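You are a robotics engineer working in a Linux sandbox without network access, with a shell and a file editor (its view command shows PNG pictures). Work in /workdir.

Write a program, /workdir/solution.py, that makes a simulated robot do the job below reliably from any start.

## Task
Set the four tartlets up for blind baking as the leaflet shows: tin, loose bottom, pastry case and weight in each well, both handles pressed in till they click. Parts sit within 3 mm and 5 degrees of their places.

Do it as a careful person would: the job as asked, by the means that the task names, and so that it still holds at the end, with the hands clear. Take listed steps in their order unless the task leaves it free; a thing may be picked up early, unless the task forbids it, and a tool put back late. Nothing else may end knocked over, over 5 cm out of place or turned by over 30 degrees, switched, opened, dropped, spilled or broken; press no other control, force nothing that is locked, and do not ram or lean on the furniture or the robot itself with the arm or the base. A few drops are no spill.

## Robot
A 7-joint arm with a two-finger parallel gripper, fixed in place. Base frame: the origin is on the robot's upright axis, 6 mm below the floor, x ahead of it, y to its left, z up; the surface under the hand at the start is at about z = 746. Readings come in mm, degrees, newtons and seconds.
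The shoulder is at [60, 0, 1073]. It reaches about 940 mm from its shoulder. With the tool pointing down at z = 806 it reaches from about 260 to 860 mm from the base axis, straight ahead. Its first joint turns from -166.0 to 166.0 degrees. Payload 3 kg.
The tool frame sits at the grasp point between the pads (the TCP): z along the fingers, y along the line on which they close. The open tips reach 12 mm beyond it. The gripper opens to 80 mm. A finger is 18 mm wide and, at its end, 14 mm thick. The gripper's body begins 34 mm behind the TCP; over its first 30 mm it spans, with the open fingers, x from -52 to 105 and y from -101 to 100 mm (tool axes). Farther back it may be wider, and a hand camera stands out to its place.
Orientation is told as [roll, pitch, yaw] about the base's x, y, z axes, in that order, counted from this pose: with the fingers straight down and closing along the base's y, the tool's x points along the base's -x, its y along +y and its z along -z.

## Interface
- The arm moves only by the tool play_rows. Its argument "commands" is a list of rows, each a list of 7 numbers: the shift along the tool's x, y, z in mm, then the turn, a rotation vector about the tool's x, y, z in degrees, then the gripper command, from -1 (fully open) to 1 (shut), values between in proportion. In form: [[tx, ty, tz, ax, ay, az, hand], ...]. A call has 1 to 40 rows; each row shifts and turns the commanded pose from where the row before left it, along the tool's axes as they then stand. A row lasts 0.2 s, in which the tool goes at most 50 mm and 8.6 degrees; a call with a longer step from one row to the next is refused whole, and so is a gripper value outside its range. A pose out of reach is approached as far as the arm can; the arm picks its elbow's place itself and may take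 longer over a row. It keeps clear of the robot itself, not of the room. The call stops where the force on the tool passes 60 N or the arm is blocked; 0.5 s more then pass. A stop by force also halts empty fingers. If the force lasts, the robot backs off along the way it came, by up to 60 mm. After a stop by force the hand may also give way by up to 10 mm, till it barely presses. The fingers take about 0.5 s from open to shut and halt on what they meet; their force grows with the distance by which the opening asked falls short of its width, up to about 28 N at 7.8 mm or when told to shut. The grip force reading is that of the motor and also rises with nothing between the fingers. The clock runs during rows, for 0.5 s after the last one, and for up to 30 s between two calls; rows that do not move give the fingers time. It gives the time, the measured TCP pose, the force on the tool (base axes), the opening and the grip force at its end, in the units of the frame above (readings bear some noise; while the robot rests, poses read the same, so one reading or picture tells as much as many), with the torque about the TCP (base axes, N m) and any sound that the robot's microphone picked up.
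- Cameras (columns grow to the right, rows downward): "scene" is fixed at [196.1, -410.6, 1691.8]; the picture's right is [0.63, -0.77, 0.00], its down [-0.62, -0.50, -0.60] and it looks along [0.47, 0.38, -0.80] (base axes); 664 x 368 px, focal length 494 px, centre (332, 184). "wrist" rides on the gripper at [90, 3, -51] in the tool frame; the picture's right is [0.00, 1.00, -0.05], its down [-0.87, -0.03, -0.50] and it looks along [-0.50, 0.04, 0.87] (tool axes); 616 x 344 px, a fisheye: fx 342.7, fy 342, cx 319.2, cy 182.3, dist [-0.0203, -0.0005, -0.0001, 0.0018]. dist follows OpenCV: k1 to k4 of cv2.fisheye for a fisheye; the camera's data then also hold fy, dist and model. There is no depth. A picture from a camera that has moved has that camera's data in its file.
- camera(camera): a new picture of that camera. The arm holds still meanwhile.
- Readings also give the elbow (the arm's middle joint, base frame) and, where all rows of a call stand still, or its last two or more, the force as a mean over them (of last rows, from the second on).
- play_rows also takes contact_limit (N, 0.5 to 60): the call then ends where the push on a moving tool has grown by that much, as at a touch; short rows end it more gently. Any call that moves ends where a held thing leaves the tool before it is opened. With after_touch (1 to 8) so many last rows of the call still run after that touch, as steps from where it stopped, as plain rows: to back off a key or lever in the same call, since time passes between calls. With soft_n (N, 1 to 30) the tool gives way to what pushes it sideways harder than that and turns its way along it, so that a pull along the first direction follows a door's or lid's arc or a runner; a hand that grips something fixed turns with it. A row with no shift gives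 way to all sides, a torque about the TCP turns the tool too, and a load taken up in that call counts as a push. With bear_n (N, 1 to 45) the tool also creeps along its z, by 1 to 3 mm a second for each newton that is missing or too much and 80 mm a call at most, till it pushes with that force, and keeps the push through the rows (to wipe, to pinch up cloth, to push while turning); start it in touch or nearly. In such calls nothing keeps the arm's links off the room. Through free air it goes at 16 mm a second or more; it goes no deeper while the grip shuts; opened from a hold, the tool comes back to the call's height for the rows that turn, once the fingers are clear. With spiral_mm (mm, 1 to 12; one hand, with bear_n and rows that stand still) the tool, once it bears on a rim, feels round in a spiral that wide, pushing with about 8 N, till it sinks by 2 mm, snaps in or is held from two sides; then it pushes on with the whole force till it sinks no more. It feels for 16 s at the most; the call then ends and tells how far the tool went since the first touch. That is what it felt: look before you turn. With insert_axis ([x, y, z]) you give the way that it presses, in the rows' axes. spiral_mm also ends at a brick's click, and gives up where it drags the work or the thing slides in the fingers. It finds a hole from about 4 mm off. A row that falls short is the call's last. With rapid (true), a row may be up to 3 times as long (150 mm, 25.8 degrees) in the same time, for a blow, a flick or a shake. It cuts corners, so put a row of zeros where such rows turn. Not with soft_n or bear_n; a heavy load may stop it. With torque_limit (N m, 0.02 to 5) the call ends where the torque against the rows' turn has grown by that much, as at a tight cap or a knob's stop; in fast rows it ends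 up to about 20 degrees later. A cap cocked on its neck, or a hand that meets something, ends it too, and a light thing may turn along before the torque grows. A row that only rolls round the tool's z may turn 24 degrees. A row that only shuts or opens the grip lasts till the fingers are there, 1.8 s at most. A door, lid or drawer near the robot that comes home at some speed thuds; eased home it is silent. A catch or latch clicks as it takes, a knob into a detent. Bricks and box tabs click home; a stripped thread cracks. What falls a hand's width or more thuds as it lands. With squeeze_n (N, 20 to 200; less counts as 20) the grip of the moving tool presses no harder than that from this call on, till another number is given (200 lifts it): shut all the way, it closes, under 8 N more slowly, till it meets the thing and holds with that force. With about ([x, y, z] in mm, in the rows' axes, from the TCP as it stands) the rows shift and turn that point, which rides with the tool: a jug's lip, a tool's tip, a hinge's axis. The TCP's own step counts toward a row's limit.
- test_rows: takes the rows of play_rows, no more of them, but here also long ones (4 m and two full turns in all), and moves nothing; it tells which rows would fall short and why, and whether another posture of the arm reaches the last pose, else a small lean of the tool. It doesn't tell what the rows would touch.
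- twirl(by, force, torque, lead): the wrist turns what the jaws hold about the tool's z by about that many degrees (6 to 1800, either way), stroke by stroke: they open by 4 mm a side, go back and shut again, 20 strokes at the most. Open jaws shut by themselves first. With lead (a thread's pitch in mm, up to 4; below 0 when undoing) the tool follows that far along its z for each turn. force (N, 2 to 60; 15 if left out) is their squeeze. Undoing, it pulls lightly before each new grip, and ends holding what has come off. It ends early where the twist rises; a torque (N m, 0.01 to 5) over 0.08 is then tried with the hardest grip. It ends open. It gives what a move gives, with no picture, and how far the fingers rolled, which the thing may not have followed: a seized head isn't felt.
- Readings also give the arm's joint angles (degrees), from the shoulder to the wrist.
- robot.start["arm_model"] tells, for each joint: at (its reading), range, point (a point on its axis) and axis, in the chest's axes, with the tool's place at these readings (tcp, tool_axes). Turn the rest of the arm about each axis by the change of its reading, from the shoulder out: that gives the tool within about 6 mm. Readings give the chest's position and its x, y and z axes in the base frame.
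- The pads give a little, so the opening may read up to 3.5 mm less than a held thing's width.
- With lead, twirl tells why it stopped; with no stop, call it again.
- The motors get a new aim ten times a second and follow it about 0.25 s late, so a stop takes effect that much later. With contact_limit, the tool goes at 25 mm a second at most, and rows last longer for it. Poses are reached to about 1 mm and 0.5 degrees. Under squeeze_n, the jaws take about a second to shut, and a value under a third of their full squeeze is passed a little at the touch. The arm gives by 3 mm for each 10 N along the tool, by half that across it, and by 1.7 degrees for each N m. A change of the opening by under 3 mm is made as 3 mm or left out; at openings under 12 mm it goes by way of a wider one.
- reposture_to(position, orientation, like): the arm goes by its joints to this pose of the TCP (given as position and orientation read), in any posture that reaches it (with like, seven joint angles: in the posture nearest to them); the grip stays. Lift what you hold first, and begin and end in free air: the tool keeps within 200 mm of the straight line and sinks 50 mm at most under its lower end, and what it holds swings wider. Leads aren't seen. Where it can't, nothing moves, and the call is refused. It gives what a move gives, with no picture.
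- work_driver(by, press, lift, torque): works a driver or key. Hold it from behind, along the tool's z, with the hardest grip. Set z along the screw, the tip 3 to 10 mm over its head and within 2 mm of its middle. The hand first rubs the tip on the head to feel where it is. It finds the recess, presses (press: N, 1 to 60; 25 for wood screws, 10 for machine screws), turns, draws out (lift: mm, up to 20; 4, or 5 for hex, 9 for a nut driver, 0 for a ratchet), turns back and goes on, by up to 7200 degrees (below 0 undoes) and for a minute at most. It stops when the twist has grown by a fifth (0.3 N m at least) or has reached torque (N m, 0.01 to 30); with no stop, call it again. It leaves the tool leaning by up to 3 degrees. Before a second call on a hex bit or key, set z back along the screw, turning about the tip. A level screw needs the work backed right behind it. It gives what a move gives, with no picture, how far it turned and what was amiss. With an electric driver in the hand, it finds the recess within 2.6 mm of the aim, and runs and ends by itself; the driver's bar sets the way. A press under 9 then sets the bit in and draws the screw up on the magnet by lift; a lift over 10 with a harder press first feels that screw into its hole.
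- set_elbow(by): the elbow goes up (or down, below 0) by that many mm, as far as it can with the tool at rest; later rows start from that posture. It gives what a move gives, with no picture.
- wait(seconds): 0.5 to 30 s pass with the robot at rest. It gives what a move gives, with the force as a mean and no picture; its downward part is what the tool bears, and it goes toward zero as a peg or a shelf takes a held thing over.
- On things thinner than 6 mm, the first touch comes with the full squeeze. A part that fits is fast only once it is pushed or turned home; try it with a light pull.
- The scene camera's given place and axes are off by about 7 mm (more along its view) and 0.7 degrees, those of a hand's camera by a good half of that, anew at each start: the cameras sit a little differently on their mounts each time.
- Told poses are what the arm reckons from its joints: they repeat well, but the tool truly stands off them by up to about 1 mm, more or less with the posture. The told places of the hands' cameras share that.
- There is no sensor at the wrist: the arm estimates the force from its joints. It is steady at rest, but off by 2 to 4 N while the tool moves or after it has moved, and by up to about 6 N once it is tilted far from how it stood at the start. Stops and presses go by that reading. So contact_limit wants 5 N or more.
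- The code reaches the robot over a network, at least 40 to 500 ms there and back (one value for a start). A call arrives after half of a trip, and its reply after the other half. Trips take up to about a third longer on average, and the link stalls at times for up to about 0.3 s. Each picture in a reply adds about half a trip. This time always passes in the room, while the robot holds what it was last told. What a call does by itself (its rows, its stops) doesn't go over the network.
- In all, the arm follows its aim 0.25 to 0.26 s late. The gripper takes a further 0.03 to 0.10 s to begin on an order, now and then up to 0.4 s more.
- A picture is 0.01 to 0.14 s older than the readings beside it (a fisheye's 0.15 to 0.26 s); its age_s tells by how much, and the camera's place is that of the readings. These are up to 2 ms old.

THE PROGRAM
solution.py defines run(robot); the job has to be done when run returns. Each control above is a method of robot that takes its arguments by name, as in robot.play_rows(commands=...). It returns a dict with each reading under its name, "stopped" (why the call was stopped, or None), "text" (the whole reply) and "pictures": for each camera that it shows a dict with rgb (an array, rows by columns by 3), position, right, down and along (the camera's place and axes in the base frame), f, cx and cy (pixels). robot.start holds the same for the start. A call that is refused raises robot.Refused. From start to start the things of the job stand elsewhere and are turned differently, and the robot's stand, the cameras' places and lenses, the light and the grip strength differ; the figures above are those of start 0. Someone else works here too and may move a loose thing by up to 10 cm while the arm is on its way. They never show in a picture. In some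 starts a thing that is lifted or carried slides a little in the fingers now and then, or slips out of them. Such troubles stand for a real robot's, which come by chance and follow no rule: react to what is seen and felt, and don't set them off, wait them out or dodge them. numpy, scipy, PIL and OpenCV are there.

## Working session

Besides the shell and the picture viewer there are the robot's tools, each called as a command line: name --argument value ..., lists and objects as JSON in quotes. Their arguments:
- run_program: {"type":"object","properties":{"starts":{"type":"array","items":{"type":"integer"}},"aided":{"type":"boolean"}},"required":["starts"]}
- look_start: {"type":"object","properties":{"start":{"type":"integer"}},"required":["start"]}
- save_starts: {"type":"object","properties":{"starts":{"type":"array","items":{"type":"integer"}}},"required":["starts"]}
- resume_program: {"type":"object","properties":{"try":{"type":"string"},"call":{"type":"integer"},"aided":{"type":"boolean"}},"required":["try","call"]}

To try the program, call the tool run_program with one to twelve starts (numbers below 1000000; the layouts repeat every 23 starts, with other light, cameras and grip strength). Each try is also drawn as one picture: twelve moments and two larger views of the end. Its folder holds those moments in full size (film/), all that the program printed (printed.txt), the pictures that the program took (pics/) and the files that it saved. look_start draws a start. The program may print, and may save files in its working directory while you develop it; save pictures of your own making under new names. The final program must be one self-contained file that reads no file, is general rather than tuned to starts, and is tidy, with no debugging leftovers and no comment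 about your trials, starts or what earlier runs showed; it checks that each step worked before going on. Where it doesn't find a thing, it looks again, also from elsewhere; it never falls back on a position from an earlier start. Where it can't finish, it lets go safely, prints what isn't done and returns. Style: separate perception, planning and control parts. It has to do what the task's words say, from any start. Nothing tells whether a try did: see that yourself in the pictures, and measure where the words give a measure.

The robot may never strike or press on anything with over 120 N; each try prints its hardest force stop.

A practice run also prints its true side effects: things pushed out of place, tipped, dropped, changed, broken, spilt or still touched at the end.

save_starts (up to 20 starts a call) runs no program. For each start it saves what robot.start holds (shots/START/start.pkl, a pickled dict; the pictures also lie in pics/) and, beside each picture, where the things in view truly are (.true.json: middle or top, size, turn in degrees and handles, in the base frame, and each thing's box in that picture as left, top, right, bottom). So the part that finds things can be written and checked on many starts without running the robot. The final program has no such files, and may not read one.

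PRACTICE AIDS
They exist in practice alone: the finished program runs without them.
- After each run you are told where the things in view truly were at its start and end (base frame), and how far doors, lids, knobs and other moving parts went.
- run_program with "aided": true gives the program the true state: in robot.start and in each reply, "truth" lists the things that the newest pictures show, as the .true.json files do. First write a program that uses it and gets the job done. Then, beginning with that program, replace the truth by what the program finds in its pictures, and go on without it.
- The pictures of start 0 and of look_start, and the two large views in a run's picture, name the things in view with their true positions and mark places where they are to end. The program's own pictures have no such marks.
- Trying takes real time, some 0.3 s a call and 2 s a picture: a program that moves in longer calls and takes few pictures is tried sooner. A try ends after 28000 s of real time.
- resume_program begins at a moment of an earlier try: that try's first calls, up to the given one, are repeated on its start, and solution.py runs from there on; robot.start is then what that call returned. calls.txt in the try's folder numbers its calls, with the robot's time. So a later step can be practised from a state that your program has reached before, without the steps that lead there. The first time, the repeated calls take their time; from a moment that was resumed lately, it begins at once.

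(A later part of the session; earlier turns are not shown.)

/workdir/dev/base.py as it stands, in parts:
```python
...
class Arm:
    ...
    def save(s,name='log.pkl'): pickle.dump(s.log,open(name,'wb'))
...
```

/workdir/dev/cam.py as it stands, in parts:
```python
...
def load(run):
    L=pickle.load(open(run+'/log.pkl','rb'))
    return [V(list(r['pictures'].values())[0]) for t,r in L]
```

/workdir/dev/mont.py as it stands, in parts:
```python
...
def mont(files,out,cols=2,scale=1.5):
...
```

```bash
cd /workdir && ls && cat src/a_head.py src/b_shapes.py
```

```text
dev
pics
runs
shots
solution.py
src
start0
v
"""Sets four tartlets up for blind baking and presses the tray's two handles in.

The parts: geometry (poses and shapes), perception (pictures to poses), planning (grasps and paths
that are in reach and clear), control (the arm's moves) and the job (steps, checks and retries).
Lengths are in mm, angles in degrees, poses are 4 x 4 matrices in the base frame.
"""
import itertools

import cv2
import numpy as np
from scipy import ndimage
from scipy.spatial.transform import Rotation


# ======================================================================================================
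# Geometry
# ======================================================================================================

X, Y, Z = np.eye(3)
FINGERS_DOWN = np.diag([-1.0, 1.0, -1.0])


def turn(vector):
    """The rotation matrix of a rotation vector in degrees."""
    return cv2.Rodrigues(np.radians(np.asarray(vector, float)))[0]


def turn_vector(matrix):
    return Rotation.from_matrix(matrix).as_rotvec(degrees=True)


def pose_of(place=(0, 0, 0), axes=np.eye(3)):
    pose = np.eye(4)
    pose[:3, :3], pose[:3, 3] = axes, place
    return pose


def turned(vector):
    return pose_of(axes=turn(vector))


def inverse(pose):
    return pose_of(-pose[:3, :3].T @ pose[:3, 3], pose[:3, :3].T)


def apply(pose, points):
    return np.asarray(points, float) @ pose[:3, :3].T + pose[:3, 3]


def shifted(pose, by):
    return pose_of(pose[:3, 3] + by, pose[:3, :3])


def unit(vectors):
    return vectors / (np.linalg.norm(vectors, axis=-1, keepdims=True) + 1e-12)


def heading(vector):
    return np.degrees(np.arctan2(vector[1], vector[0]))


def angle_between(a, b):
    return np.degrees(np.arccos(np.clip(unit(a) @ unit(b), -1, 1)))


def wrapped(angle, period=360.0):
    return (angle + period / 2) % period - period / 2


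def gap_between(a, b):
    """The distance and the angle between two poses."""
    cosine = (np.trace(a[:3, :3].T @ b[:3, :3]) - 1) / 2
    return np.linalg.norm(a[:3, 3] - b[:3, 3]), np.degrees(np.arccos(np.clip(cosine, -1, 1)))


def poses_between(a, b, step, angle):
    """Evenly spaced poses after a, up to and including b."""
    distance, rotation = gap_between(a, b)
    count = int(max(1, np.ceil(distance / step), np.ceil(rotation / angle)))
    vector = turn_vector(a[:3, :3].T @ b[:3, :3])
    return [pose_of(a[:3, 3] + s * (b[:3, 3] - a[:3, 3]), a[:3, :3] @ turn(s * vector))
            for s in np.arange(1, count + 1) / count]


class Convex:
    """The smallest body round some points that is bounded by planes with the given normals."""

    def __init__(self, points, normals, margin):
        self.normals = unit(np.unique(np.round(np.vstack([normals, Z, -Z]), 2), axis=0))
        self.offsets = (points @ self.normals.T).max(0) + margin

    def span(self, points, rays):
        """How far along each ray it enters the body and leaves it."""
        slope = rays @ self.normals.T
        reach = (self.offsets - points @ self.normals.T) / np.where(slope == 0, 1e-9, slope)
        return np.where(slope < 0, reach, 0).max(1), np.where(slope >= 0, reach, 1e9).min(1)


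class Solid:
    """A convex body, with or without a cavity, given as a stack of rounded rectangles.

    A ring is (z, half length, half width, corner radius). The outside is listed upwards, the cavity
    downwards.
    """

    def __init__(self, outside, cavity=(), frame=np.eye(4), spacing=2.5):
        rings = np.array(list(outside) + list(cavity), float)
        _, half_x, half_y, corner = rings[np.argmax(rings[:, 1])]
        core, bearing = [], []
        for quarter, (start, end) in enumerate(itertools.pairwise([(1, -1), (1, 1), (-1, 1), (-1, -1), (1, -1)])):
            straight = int(np.ceil(2 * ((half_x if quarter % 2 else half_y) - corner) / spacing))
            curved = int(max(4, corner * np.pi / 2 / spacing))
            core += [np.add(start, np.subtract(end, start) * (k + 0.5) / straight) for k in range(straight)]
            core += [end] * curved
            bearing += [quarter] * straight + [quarter + (k + 0.5) / curved for k in range(curved)]
        bearing = np.array(bearing) * np.pi / 2
        outward = np.stack([np.cos(bearing), np.sin(bearing)], -1)
        flat = np.array(core) * (rings[:, None, 1:3] - rings[:, None, 3:]) + outward * rings[:, None, 3:]
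        points = np.dstack([flat, np.repeat(rings[:, :1], len(bearing), 1)])
        tangents = np.stack([-outward[:, 1], outward[:, 0], 0 * bearing], -1)
        caps = np.tile(Z, (1, len(bearing), 1))
        normals = np.vstack([-caps, unit(np.cross(tangents, np.diff(points, axis=0))), caps])
        count = len(outside)
        self.frame, self.spacing = frame, spacing
        self.points, self.normals = points, normals
        self.tangents = np.broadcast_to(tangents, points.shape)
        self.sharp = (normals[1:] * normals[:-1]).sum(-1) < 0.72
        self.body = Convex(np.vstack(points[:count]), np.vstack(normals[1:count]), -0.3)
        self.hollow = Convex(np.vstack(points[count:]), -np.vstack(normals[count + 1:]), 0.3) if cavity else None
        self.cloud = apply(frame, np.vstack(points))
        self.middle = (self.cloud.min(0) + self.cloud.max(0)) / 2
        self.radius = np.linalg.norm(self.cloud - self.middle, axis=1).max()

    def edges(self, eye):
        """Points and directions of the creases and outlines that face the eye, and which are outlines."""
        sight = unit(apply(inverse(self.frame), eye) - self.points)
        before, after = (self.normals[:-1] * sight).sum(-1), (self.normals[1:] * sight).sum(-1)
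        outline = (before > 0) != (after > 0)
        chosen = outline | (self.sharp & (before > 0))
        points, tangents, outlines = [self.points[chosen]], [self.tangents[chosen]], [outline[chosen]]
        facing, next_facing = after[:-1], np.roll(after[:-1], -1, 1)
        for band, k in zip(*np.nonzero((facing > 0) != (next_facing > 0))):
            share = facing[band, k] / (facing[band, k] - next_facing[band, k])
            ends = self.points[band:band + 2]
            low, high = (1 - share) * ends[:, k] + share * ends[:, (k + 1) % facing.shape[1]]
            count = int(round(np.linalg.norm(high - low) / self.spacing))
            points.append(low + np.outer(np.arange(count) + 0.5, high - low) / max(count, 1))
            tangents.append(np.tile(unit(high - low), (count, 1)))
            outlines.append(np.ones(count, bool))
        return apply(self.frame, np.vstack(points)), np.vstack(tangents) @ self.frame[:3, :3].T, np.hstack(outlines)

    def hides(self, points, eye):
        """Which of the points lie behind this body, as seen from the eye."""
        rays = unit(eye - points)
        near = np.linalg.norm(np.cross(self.middle - points, rays), axis=1) < self.radius
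        points, rays = apply(inverse(self.frame), points[near]), rays[near] @ self.frame[:3, :3]
        enter, leave = self.body.span(points, rays)
        depth = leave - enter
        if self.hollow:
            hollow_enter, hollow_leave = self.hollow.span(points, rays)
            depth -= np.maximum(0, np.minimum(leave, hollow_leave) - np.maximum(enter, hollow_enter))
        near[near] = depth > 0.1
        return near


class Shape:
    """A rigid thing made of solids."""

    def __init__(self, *solids):
        self.solids = solids
        self.cloud = np.vstack([solid.cloud for solid in solids])
        self.middle = (self.cloud.min(0) + self.cloud.max(0)) / 2
        self.radius = np.linalg.norm(self.cloud - self.middle, axis=1).max()

    def hides(self, pose, points, eye):
        back = inverse(pose)
        return np.any([solid.hides(apply(back, points), apply(back, eye)) for solid in self.solids], 0)

    def edges(self, pose, eye):
        """The visible edges of the thing at a pose: points, directions and which are outlines."""
        found = [solid.edges(apply(inverse(pose), eye)) for solid in self.solids]
        points, tangents, outlines = (np.concatenate(column) for column in zip(*found))
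        points, tangents = apply(pose, points), tangents @ pose[:3, :3].T
        seen = ~self.hides(pose, points, eye)
        return points[seen], tangents[seen], outlines[seen]


def rings(profile, corner=1.0):
    """Rings from (z, half width) pairs; corner is the corners' radius as a share of the half width."""
    return [(z, half, half, corner * half) for z, half in profile]


def block(low, high, spacing=5.0):
    half_x, half_y, _ = np.subtract(high, low) / 2
    frame = pose_of([low[0] + half_x, low[1] + half_y, 0])
    return Solid([(z, half_x, half_y, 0.1) for z in (low[2], high[2])], frame=frame, spacing=spacing)
```

```bash
cd /workdir && cat dev/base.py dev/quiet.py dev/cam.py dev/gfit.py dev/mont.py dev/e4.py
```

```text
import numpy as np, cv2, time, pickle
from scipy.spatial.transform import Rotation as Rot
R0=np.diag([-1.,1.,-1.])
def rpy2R(o): return Rot.from_euler('xyz',o,degrees=True).as_matrix()@R0
def toolR(yaw=0,pitch=0,roll=0): return rpy2R([roll,pitch,yaw])
class Arm:
    def __init__(s,robot):
        s.r=robot; s.hand=-1; s.last=robot.start; s.sync(); s.log=[]
        s.hand=float(np.clip(1-robot.start['grip_width']/40,-1,1))
    def sync(s):
        s.p=np.array(s.last['position'],float); s.R=rpy2R(s.last['orientation'])
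    def rows(s,p,R,step=40,ang=8,hand=None):
        if hand is not None: s.hand=hand
        p=np.array(p,float)
        rv=Rot.from_matrix(s.R.T@R).as_rotvec(degrees=True)
        n=int(max(1,np.ceil(np.linalg.norm(p-s.p)/step),np.ceil(np.linalg.norm(rv)/ang)))
        out=[];d=(p-s.p)/n;dR=Rot.from_rotvec(rv/n,degrees=True).as_matrix()
        for i in range(n):
            out.append([*map(float,s.R.T@d),*map(float,rv/n),float(s.hand)])
            s.p=s.p+d; s.R=s.R@dR
        return out
    def play(s,rows,**k):
        for i in range(0,len(rows),40):
            s.last=s.r.play_rows(commands=rows[i:i+40],**k)
            if s.last['stopped']:
                print('STOP',s.last['stopped']); s.sync(); break
        return s.last
    def go(s,p,R=None,step=40,hand=None,rest=0,**k):
        R=s.R if R is None else R
        r=s.play(s.rows(p,R,step,hand=hand)+[[0]*6+[float(s.hand)]]*rest,**k)
        e=np.array(r['position'])-p; a=Rot.from_matrix(rpy2R(r['orientation'])@R.T).as_rotvec(degrees=True)
        print('go',np.round(p,1),'err',np.round(e,1),np.round(a,1),'t',r['t'],'F',r['wrist_force'],'w',r['grip_width'],r['grasp_force'])
        return r
    def grip(s,w,n=1,**k):
        s.hand=float(np.clip(1-w/40,-1,1)); r=s.play([[0]*6+[s.hand]]*n,**k)
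        print('grip',w,'->',r['grip_width'],r['grasp_force'],r['wrist_force'],'t',r['t']); return r
    def pic(s,cam='wrist',tag=''):
        r=s.r.camera(camera=cam); s.log.append((tag,r)); return r
    def save(s,name='log.pkl'): pickle.dump(s.log,open(name,'wb'))
    def aim(s,target,dist,R):
        w=s.r.start['pictures']['wrist']; Rs=rpy2R(s.r.start['orientation'])
        c=Rs.T@(np.array(w['position'])-s.r.start['position']); a=Rs.T@np.array(w['along'])
        return np.array(target)-R@(c+a*dist)
_run=run
def run(robot):
    import contextlib
    with open('out.txt','w') as f, contextlib.redirect_stdout(f): _run(robot)
import numpy as np, cv2, pickle
from scipy.spatial.transform import Rotation as Rot
from scipy import ndimage as ndi, optimize as opt
class V:
    def __init__(s,p):
        s.rgb=np.asarray(p['rgb']); s.p0=np.array(p['position'],float)
        A=np.array([p['right'],p['down'],p['along']],float).T; u,_,vt=np.linalg.svd(A); s.A0=u@vt
        s.f=np.array([p['f'],p.get('fy',p['f'])]); s.c=np.array([p['cx'],p['cy']]); s.k=p.get('dist')
        s.img=cv2.GaussianBlur(s.rgb.astype(np.float32),(0,0),0.6); s.set(np.zeros(6))
    def set(s,c):
        s.p=s.p0+s.A0@c[:3]; s.A=s.A0@Rot.from_rotvec(np.radians(c[3:6])).as_matrix(); s.fs=1+(c[6] if len(c)>6 else 0)/100
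    def proj(s,P):
        q=(np.asarray(P,float)-s.p)@s.A
        if s.k is None: return q[...,:2]/q[...,2:]*s.f+s.c
        r=np.hypot(q[...,0],q[...,1])+1e-9; t=np.arctan2(r,q[...,2]); t2=t*t;k=s.k
        d=t*(1+t2*(k[0]+t2*(k[1]+t2*(k[2]+t2*k[3]))))
        return q[...,:2]*(d/r)[...,None]*s.f*s.fs+s.c
    def samp(s,uv,img=None):
        uv=np.asarray(uv,np.float32)
        return cv2.remap(s.img if img is None else img,uv[...,0],uv[...,1],cv2.INTER_CUBIC)
    def rect(s,x0,x1,y0,y1,z,res):
        X,Y=np.meshgrid(np.arange(x1,x0,-res),np.arange(y1,y0,-res),indexing='ij')
        return s.samp(s.proj(np.stack([X,Y,X*0+z],-1)),s.rgb)
def load(run):
    L=pickle.load(open(run+'/log.pkl','rb'))
    return [V(list(r['pictures'].values())[0]) for t,r in L]
# generic numeric edge fit for geometry measurement
from cam import *
from mont import mont
exec(open('/workdir/src/a_head.py').read()); exec(open('/workdir/src/b_shapes.py').read())
def fingermask(v,uv): return (uv[:,1]>250)&((uv[:,0]<225)|(uv[:,0]>420))
def edges2(shape,pose,v,mask=fingermask):
    P,T,o=shape.edges(pose,v.p); u=v.proj(P); t=unit(v.proj(P+T*.1)-u); n=np.stack([-t[:,1],t[:,0]],1)
    ok=(u[:,0]>4)&(u[:,0]<v.rgb.shape[1]-5)&(u[:,1]>4)&(u[:,1]<v.rgb.shape[0]-5)&~mask(v,u)
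    return u[ok],n[ok],P[ok],T[ok]
def measure(v,u,n,rng):
    s=np.arange(-rng-1,rng+1.01,.25); pr=v.samp(u[:,None]+n[:,None]*s[None,:,None],getattr(v,'lin',None))
    g=np.linalg.norm(pr[:,4:]-pr[:,:-4],axis=-1); s=s[2:-2]
    pk=(g[:,1:-1]>=g[:,2:])&(g[:,1:-1]>g[:,:-2]); sc=np.where(pk,np.sqrt(g[:,1:-1])*np.exp(-.5*(s[1:-1]/(rng*.7))**2),0)
    k=sc.argmax(1)+1; i=np.arange(len(u)); a,b,c=g[i,k-1],g[i,k],g[i,k+1]
    d=s[k]+.25*.5*(a-c)/np.minimum(a-2*b+c,-1e-6)*(sc.max(1)>0)
    return d,np.where(sc.max(1)>0,b**2/(b**2+15**2),0)
def gfit(build,x0,free,vs,rngs=(6,4,3,2,2,1.5,1.5),mask=fingermask,prior={}):
    x=dict(x0)
    def setup(x):
        for v in vs: v.set(np.array([x.get('c%d'%i,0) for i in range(7)]))
        return build(x)
    for rng in rngs:
        items=setup(x); M=[]
        for sh,po,ids in items:
            for i in ids:
                u,n,P,T=edges2(sh,po,vs[i],mask)
                if len(u)==0: M.append(None); continue
                d,w=measure(vs[i],u,n,rng); M.append((u,n,d,w,P))
        d=np.concatenate([m[2] for m in M if m]);w=np.concatenate([m[3] for m in M if m]);J=[]
        from scipy.spatial import cKDTree
        for k in free:
            y=dict(x);y[k]=y.get(k,0)+.002;col=[];j=0
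            for sh,po,ids in setup(y):
                for i in ids:
                    m=M[j];j+=1
                    if not m: continue
                    P=apply(po,np.vstack([s.edges(apply(inverse(po),vs[i].p))[0] for s in sh.solids]))
                    dd,ii=cKDTree(P).query(m[4]); col.append(np.where(dd<.05,((vs[i].proj(P[ii])-m[0])*m[1]).sum(1)/.002,0))
            J.append(np.concatenate(col))
        J=np.array(J).T;dx=np.zeros(len(free))
        for it in range(6):
            r=d-J@dx;W=w/(1+(r/(rng/4))**2)**2;H=J.T@(J*W[:,None])+.3*np.eye(len(free));dx=np.linalg.solve(H,J.T@(W*d))
        for k,e in zip(free,dx): x[k]=x.get(k,0)+e
    sd=np.sqrt(np.diag(np.linalg.inv(H)))*.5
    print('rms',np.sqrt((W*r*r).sum()/W.sum()).round(3),'support',(W.sum()/len(W)).round(2),' '.join(f'{k}={x[k]:.2f}({s:.2f})' for k,s in zip(free,sd)))
    setup(x); return x
def draw(v,items,scale=3,crop=None,mask=fingermask):
    im=cv2.resize(v.rgb,None,fx=scale,fy=scale,interpolation=cv2.INTER_CUBIC);U=[]
    for sh,po in items:
        u=edges2(sh,po,v,mask)[0];U.append(u)
        for p in u: cv2.circle(im,tuple(np.round((p+.5)*scale-.5).astype(int)),1,(0,255,0),-1)
    if crop:
        U=np.vstack(U);c=((U.min(0)+U.max(0))/2*scale)
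        im=cv2.getRectSubPix(im,(crop,crop),tuple(np.round(c)+.5))
    return im
CAM=['c%d'%i for i in range(6)]
def tray(x):
    S=[block([-x['hx'],-x['hy'],-x['th']],[x['hx'],x['hy'],0])]
    for sx in(-1,1):
        for sy in(-1,1):
            sq=sx*sy<0
            c=lambda r,k:(x[k] if sq else r)
            S.append(Solid([(0,x['ro'],x['ro'],c(x['ro'],'co')),(x['wh'],x['rt'],x['rt'],c(x['rt'],'ct'))],[(x['wh'],x['ri'],x['ri'],c(x['ri'],'ci')),(0,x['rb'],x['rb'],c(x['rb'],'cb'))],pose_of([sx*x['px'],sy*x['py'],0])))
            S.append(Solid(rings([(0,x['so']),(x['sh'],x['so'])]),rings([(x['sh'],x['sc']),(x['sh']-x['sd'],x['si'])]),pose_of([sx*x['sx'],sy*x['sy'],0]),1.5))
    return Shape(*S),pose_of([x['x'],x['y'],x['z']],turn([x.get('rx',0),x.get('ry',0),0])@turn([0,0,x['yaw']]))
import sys,glob
from PIL import Image, ImageDraw
def mont(files,out,cols=2,scale=1.5):
    ims=[Image.open(f).convert('RGB') if isinstance(f,str) else Image.fromarray(f) for f in files]
    w=int(max(i.width for i in ims)*scale);h=int(max(i.height for i in ims)*scale)
    W=Image.new('RGB',(w*cols,h*((len(ims)+cols-1)//cols)))
    for k,i in enumerate(ims):
        j=i.resize((int(i.width*scale),int(i.height*scale)),Image.LANCZOS)
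        if isinstance(files[k],str): ImageDraw.Draw(j).text((2,2),files[k].split('/')[-1],fill=(0,255,0))
        W.paste(j,((k%cols)*w,(k//cols)*h))
    W.save(out)
if __name__=='__main__':
    mont(sys.argv[4:],sys.argv[1],int(sys.argv[2]),float(sys.argv[3]))
def run(robot):
    a=Arm(robot); a.log.append(('start',robot.start))
    def pic(tag): r=a.pic(tag=tag); r['pose']={k:a.last[k] for k in ('position','orientation','joint angles','elbow','grip_width')}
    B=np.array([t['centre'] for t in robot.start['truth'] if 'bottom' in t['name']]); M=np.array([(-110,168),(-106,257),(-11,260),(-20,350)],float); best=None
    for p in itertools.permutations(range(4)):
        b=B[list(p),0]+1j*B[list(p),1]; m=M[:,0]+1j*M[:,1]; q=((b-b.mean())*np.conj(m-m.mean())).sum(); q/=abs(q)
        e=abs(b-b.mean()-q*(m-m.mean())).sum()
        if abs(np.angle(q))<1 and (best is None or e<best[0]): best=(e,b.mean()-q*m.mean(),np.degrees(np.angle(q)))
    TR=pose_of([best[1].real,best[1].imag,B[0,2]-6],turn([0,0,best[2]])); a.log.append(('tray',TR)); ty=best[2]
    a.go([a.p[0],a.p[1],1130],hand=1)
    s=1 if a.p[1]>0 else -1
    for y in np.linspace(480,-480,7)*s: a.go([370,y,1140],toolR(0,20)); pic('A')
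    for y in np.linspace(-440,440,5)*s: a.go([620,y,1120],toolR(0,20)); pic('B')
    for y in np.linspace(330,-330,4)*s: a.go([560,y,1120],toolR(0,50)); pic('C')
    a.go(apply(TR,[-80,0,320]),toolR(ty))
    for yaw,pitch,d in [(0,35,230),(-90,0,230),(-90,-25,260),(0,0,200),(90,-25,260),(90,20,230)]:
        R=toolR(ty+yaw,pitch); a.go(a.aim(apply(TR,[-10,0,0]),d,R),R); pic('T')
    for x,y in [(-110,300),(30,320),(0,200),(0,-200),(30,-320),(-130,-300),(-140,-100)]:
        a.go(apply(TR,[x,y,150]),toolR(ty,15 if x<-50 else 0)); pic('N')
    for t,r in a.log:
        if t!='tray': r.pop('text',None)
    a.save()
```

View /workdir/start0/pics/000_scene.png

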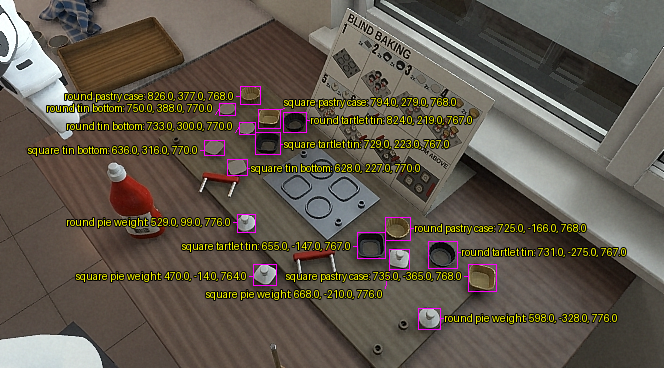

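```bash
cd /workdir && ls runs runs/007_start69 && cat runs/007_start69/out.txt | cut -c1-150 | head -40; for s in 69 72 73 77 80 81 85 87 89 91; do python3 - <<E
import re,numpy as np
mx=0
for l in open('runs/007_start$s/out.txt'):
    m=re.search(r'err \[(.*?)\] \[(.*?)\]',l)
    if m: mx=max(mx,np.abs(np.array(m.group(1).split(),float)).max())
print($s,mx)
E
done
```

```text
runs:
003_start1
004_start1
005_start1
006_start1
007_start69
007_start72
007_start73
007_start77
007_start80
007_start81
007_start85
007_start87
007_start89
007_start91

runs/007_start69:
calls.txt
film
film.png
log.pkl
out.txt
pics
printed.txt
solution.py
go [ 439.  227. 1130.] err [-0.1 -0.4  0.4] [ 0.   0.  -0.1] t 1.1 F [0.8, -1.4, 0.5] w 0.0 41.5
go [ 370.  480. 1140.] err [0.  0.3 0. ] [-0.1 -0.1 -0.2] t 3.3 F [1.2, -1.1, 0.2] w 0.0 41.7
go [ 370.  320. 1140.] err [-0.5 -0.7  0. ] [ 0.3 -0.  -0.3] t 5.5 F [-0.1, 0.9, 1.3] w 0.0 41.7
go [ 370.  160. 1140.] err [-0.1 -0.8  0. ] [ 0.3 -0.  -0.3] t 7.5 F [1.8, 0.0, 0.9] w 0.0 41.5
go [ 370.    0. 1140.] err [-0.6 -0.8 -0.3] [ 0.2 -0.  -0.3] t 9.7 F [-1.1, 0.5, 2.3] w 0.0 41.5
go [ 370. -160. 1140.] err [ 0.  -0.4  0.2] [ 0.3 -0.  -0.1] t 11.6 F [2.0, 0.1, 0.1] w 0.0 41.3
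go [ 370. -320. 1140.] err [-0.7 -0.5  0. ] [ 0.1  0.1 -0.1] t 13.7 F [0.4, 0.6, 0.7] w 0.0 41.2
go [ 370. -480. 1140.] err [-0.6 -0.7 -0.2] [ 0.1 -0.  -0.1] t 15.8 F [-0.2, 0.3, -0.3] w 0.0 41.3
go [ 620. -440. 1120.] err [-22.5  -3.3   1.1] [-0.2  0.  -0. ] t 18.4 F [-0.2, -1.0, 0.9] w 0.0 41.7
go [ 620. -220. 1120.] err [-23.1  -3.8   1.6] [-0.2  0.  -0.1] t 21.2 F [-0.3, -1.4, 0.3] w 0.0 41.3
go [ 620.    0. 1120.] err [-22.3  -2.8   1.4] [-0.2  0.  -0.1] t 23.6 F [0.0, -2.2, 1.9] w 0.0 41.2
go [ 620.  220. 1120.] err [-21.6  -2.6   1.6] [-0.2 -0.1 -0.1] t 26.0 F [0.2, -1.1, -0.1] w 0.0 41.1
go [ 620.  440. 1120.] err [-21.7  -2.6   1.9] [-0.2 -0.2 -0.1] t 28.4 F [-1.3, -1.2, 1.2] w 0.0 41.3
go [ 560.  330. 1120.] err [-22.1  -3.2   0.8] [-0.  -0.1 -0.2] t 30.6 F [1.5, 1.1, 1.0] w 0.0 41.3
go [ 560.  110. 1120.] err [-22.2  -2.9   1. ] [ 0.2 -0.1 -0.3] t 33.0 F [1.1, 0.9, 0.3] w 0.0 41.3
go [ 560. -110. 1120.] err [-22.   -1.6   1.1] [-0.  -0.2 -0.2] t 36.1 F [1.2, -0.1, 2.2] w 0.0 41.5
go [ 560. -330. 1120.] err [-23.1  -2.9   1.2] [ 0.1 -0.1 -0.4] t 38.5 F [0.7, 0.8, 0.3] w 0.0 41.1
go [ 619.8   57.1 1084. ] err [-22.1  -3.6   1.6] [ 0.1 -0.   0. ] t 42.4 F [0.6, -1.3, 1.6] w 0.0 41.5
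go [747.6  27.1 900.9] err [-22.3  -3.5   2. ] [ 0.  -0.2 -0.2] t 44.6 F [0.4, -0.1, 2.5] w 0.0 41.4
go [688.7  72.8 911.2] err [-21.8  -4.1   1.4] [-0.  -0.1 -0.2] t 48.1 F [0.0, -1.9, 0.5] w 0.0 41.0
go [704.4 155.8 902.1] err [-21.7  -4.3   1. ] [-0.2 -0.1 -0.2] t 50.1 F [1.0, -1.0, 0.0] w 0.0 41.1
go [675.   41.4 885.5] err [-21.3  -4.    0.8] [0.  0.  0.1] t 53.7 F [0.0, 0.3, -0.5] w 0.0 41.8
go [672.7 -68.  902.1] err [-21.2  -4.    1.1] [-0.  -0.1  0.2] t 57.3 F [-1.2, -0.4, 0.3] w 0.0 41.8
go [698.3  66.1 912. ] err [-21.8  -4.3   1.3] [0. 0. 0.] t 60.4 F [-0.2, -1.0, 0.1] w 0.0 42.1
go [647.2 357.4 914. ] err [-22.5  -4.1   1.5] [ 0.   0.  -0.1] t 64.1 F [0.0, -1.4, 0.7] w 0.0 41.4
go [788.4 350.5 914. ] err [-21.9  -4.6   1.2] [-0.1  0.4  0. ] t 66.2 F [-0.4, -1.5, 1.2] w 0.0 41.6
go [736.3 238.4 914. ] err [-22.4  -2.7   1.5] [0.2 0.1 0. ] t 68.9 F [-0.5, -1.6, 0.9] w 0.0 41.4
go [ 660.5 -154.4  914. ] err [-22.1  -3.6   1. ] [0.4 0.  0.1] t 72.0 F [-0.4, -0.4, -0.5] w 0.0 41.0
go [ 667.3 -277.9  914. ] err [-22.2  -3.4   1.2] [ 0.1 -0.1  0.1] t 74.1 F [0.2, -0.8, 0.0] w 0.0 41.2
go [ 513.9 -228.   914. ] err [-21.6  -3.3   1. ] [ 0.2 -0.1  0.2] t 76.9 F [0.5, 0.4, 0.8] w 0.0 41.3
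go [542.  -29.7 914. ] err [-21.4  -3.2   1.9] [-0.2 -0.1  0.1] t 79.3 F [-0.1, -2.7, 0.6] w 0.0 41.3
69 23.1
72 31.6
73 23.5
77 23.2
80 23.6
81 32.5
85 22.7
87 23.5
89 22.3
91 23.0
```

```bash
cd /workdir && cat > dev/show.py <<'E'
import sys,pickle,numpy as np
sys.path.insert(0,'/workdir/dev')
from mont import mont
s,tags=sys.argv[1],sys.argv[2]
L=pickle.load(open(f'/workdir/runs/007_start{s}/log.pkl','rb'))
ims=[np.asarray(r['pictures']['wrist']['rgb']) for t,r in L if t in list(tags)]
if 'S' in tags: ims+=[np.asarray(L[0][1]['pictures'][k]['rgb']) for k in ('wrist','scene')]
mont(ims,'/workdir/v/m.png',3,1.0)
E
python3 dev/show.py 69 AB
```

```text
(no output)
```

View /workdir/v/m.png

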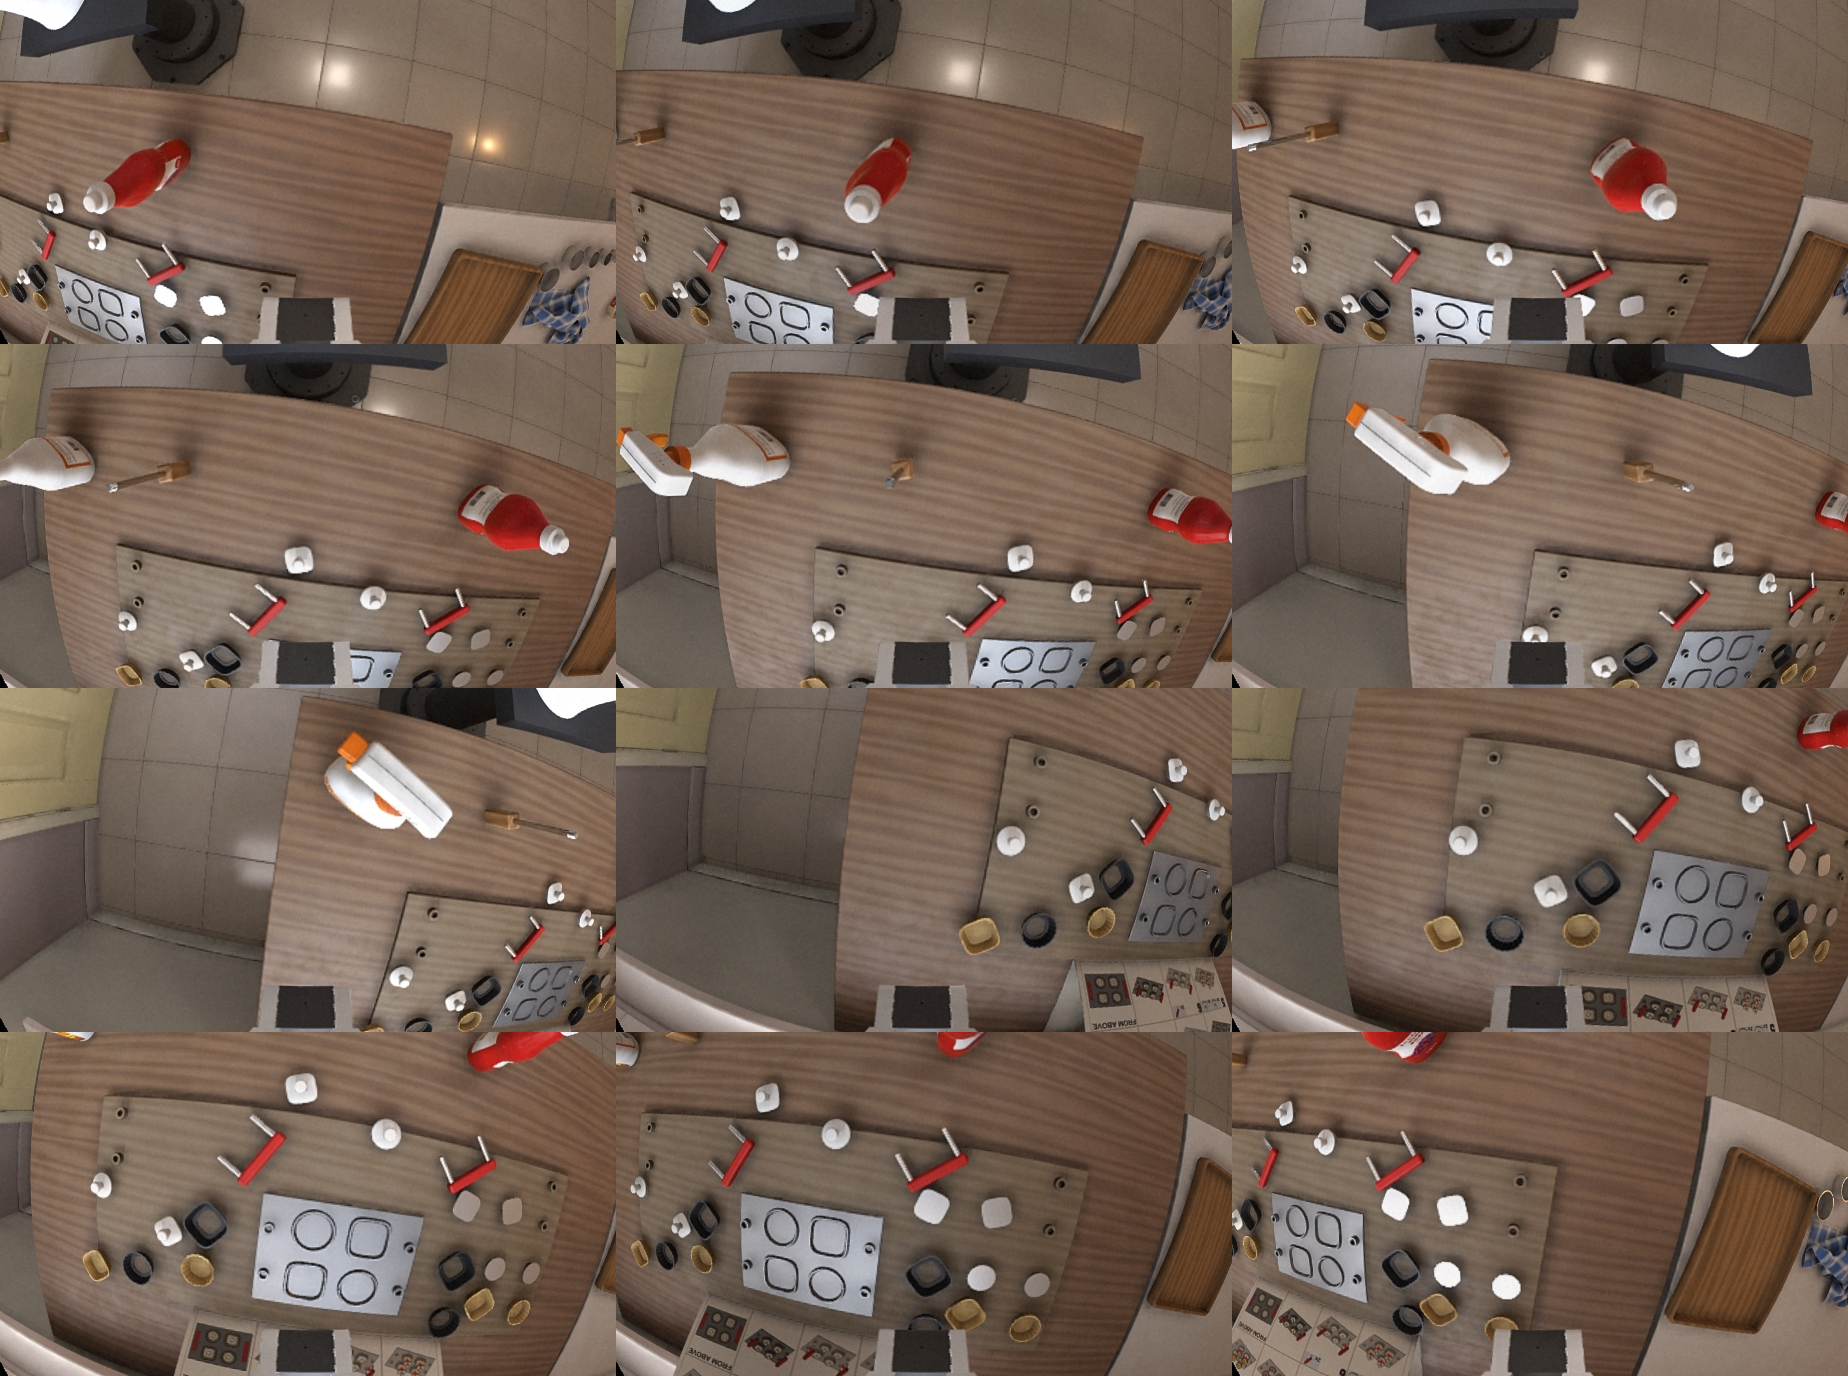

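```bash
cd /workdir && python3 dev/show.py 73 CTN && python3 -c "
from PIL import Image
i=Image.open('/workdir/v/m.png');print(i.size);i.resize((i.width*3//4,i.height*3//4),Image.LANCZOS).save('/workdir/v/m.png')"
```

```text
(1848, 2064)
```

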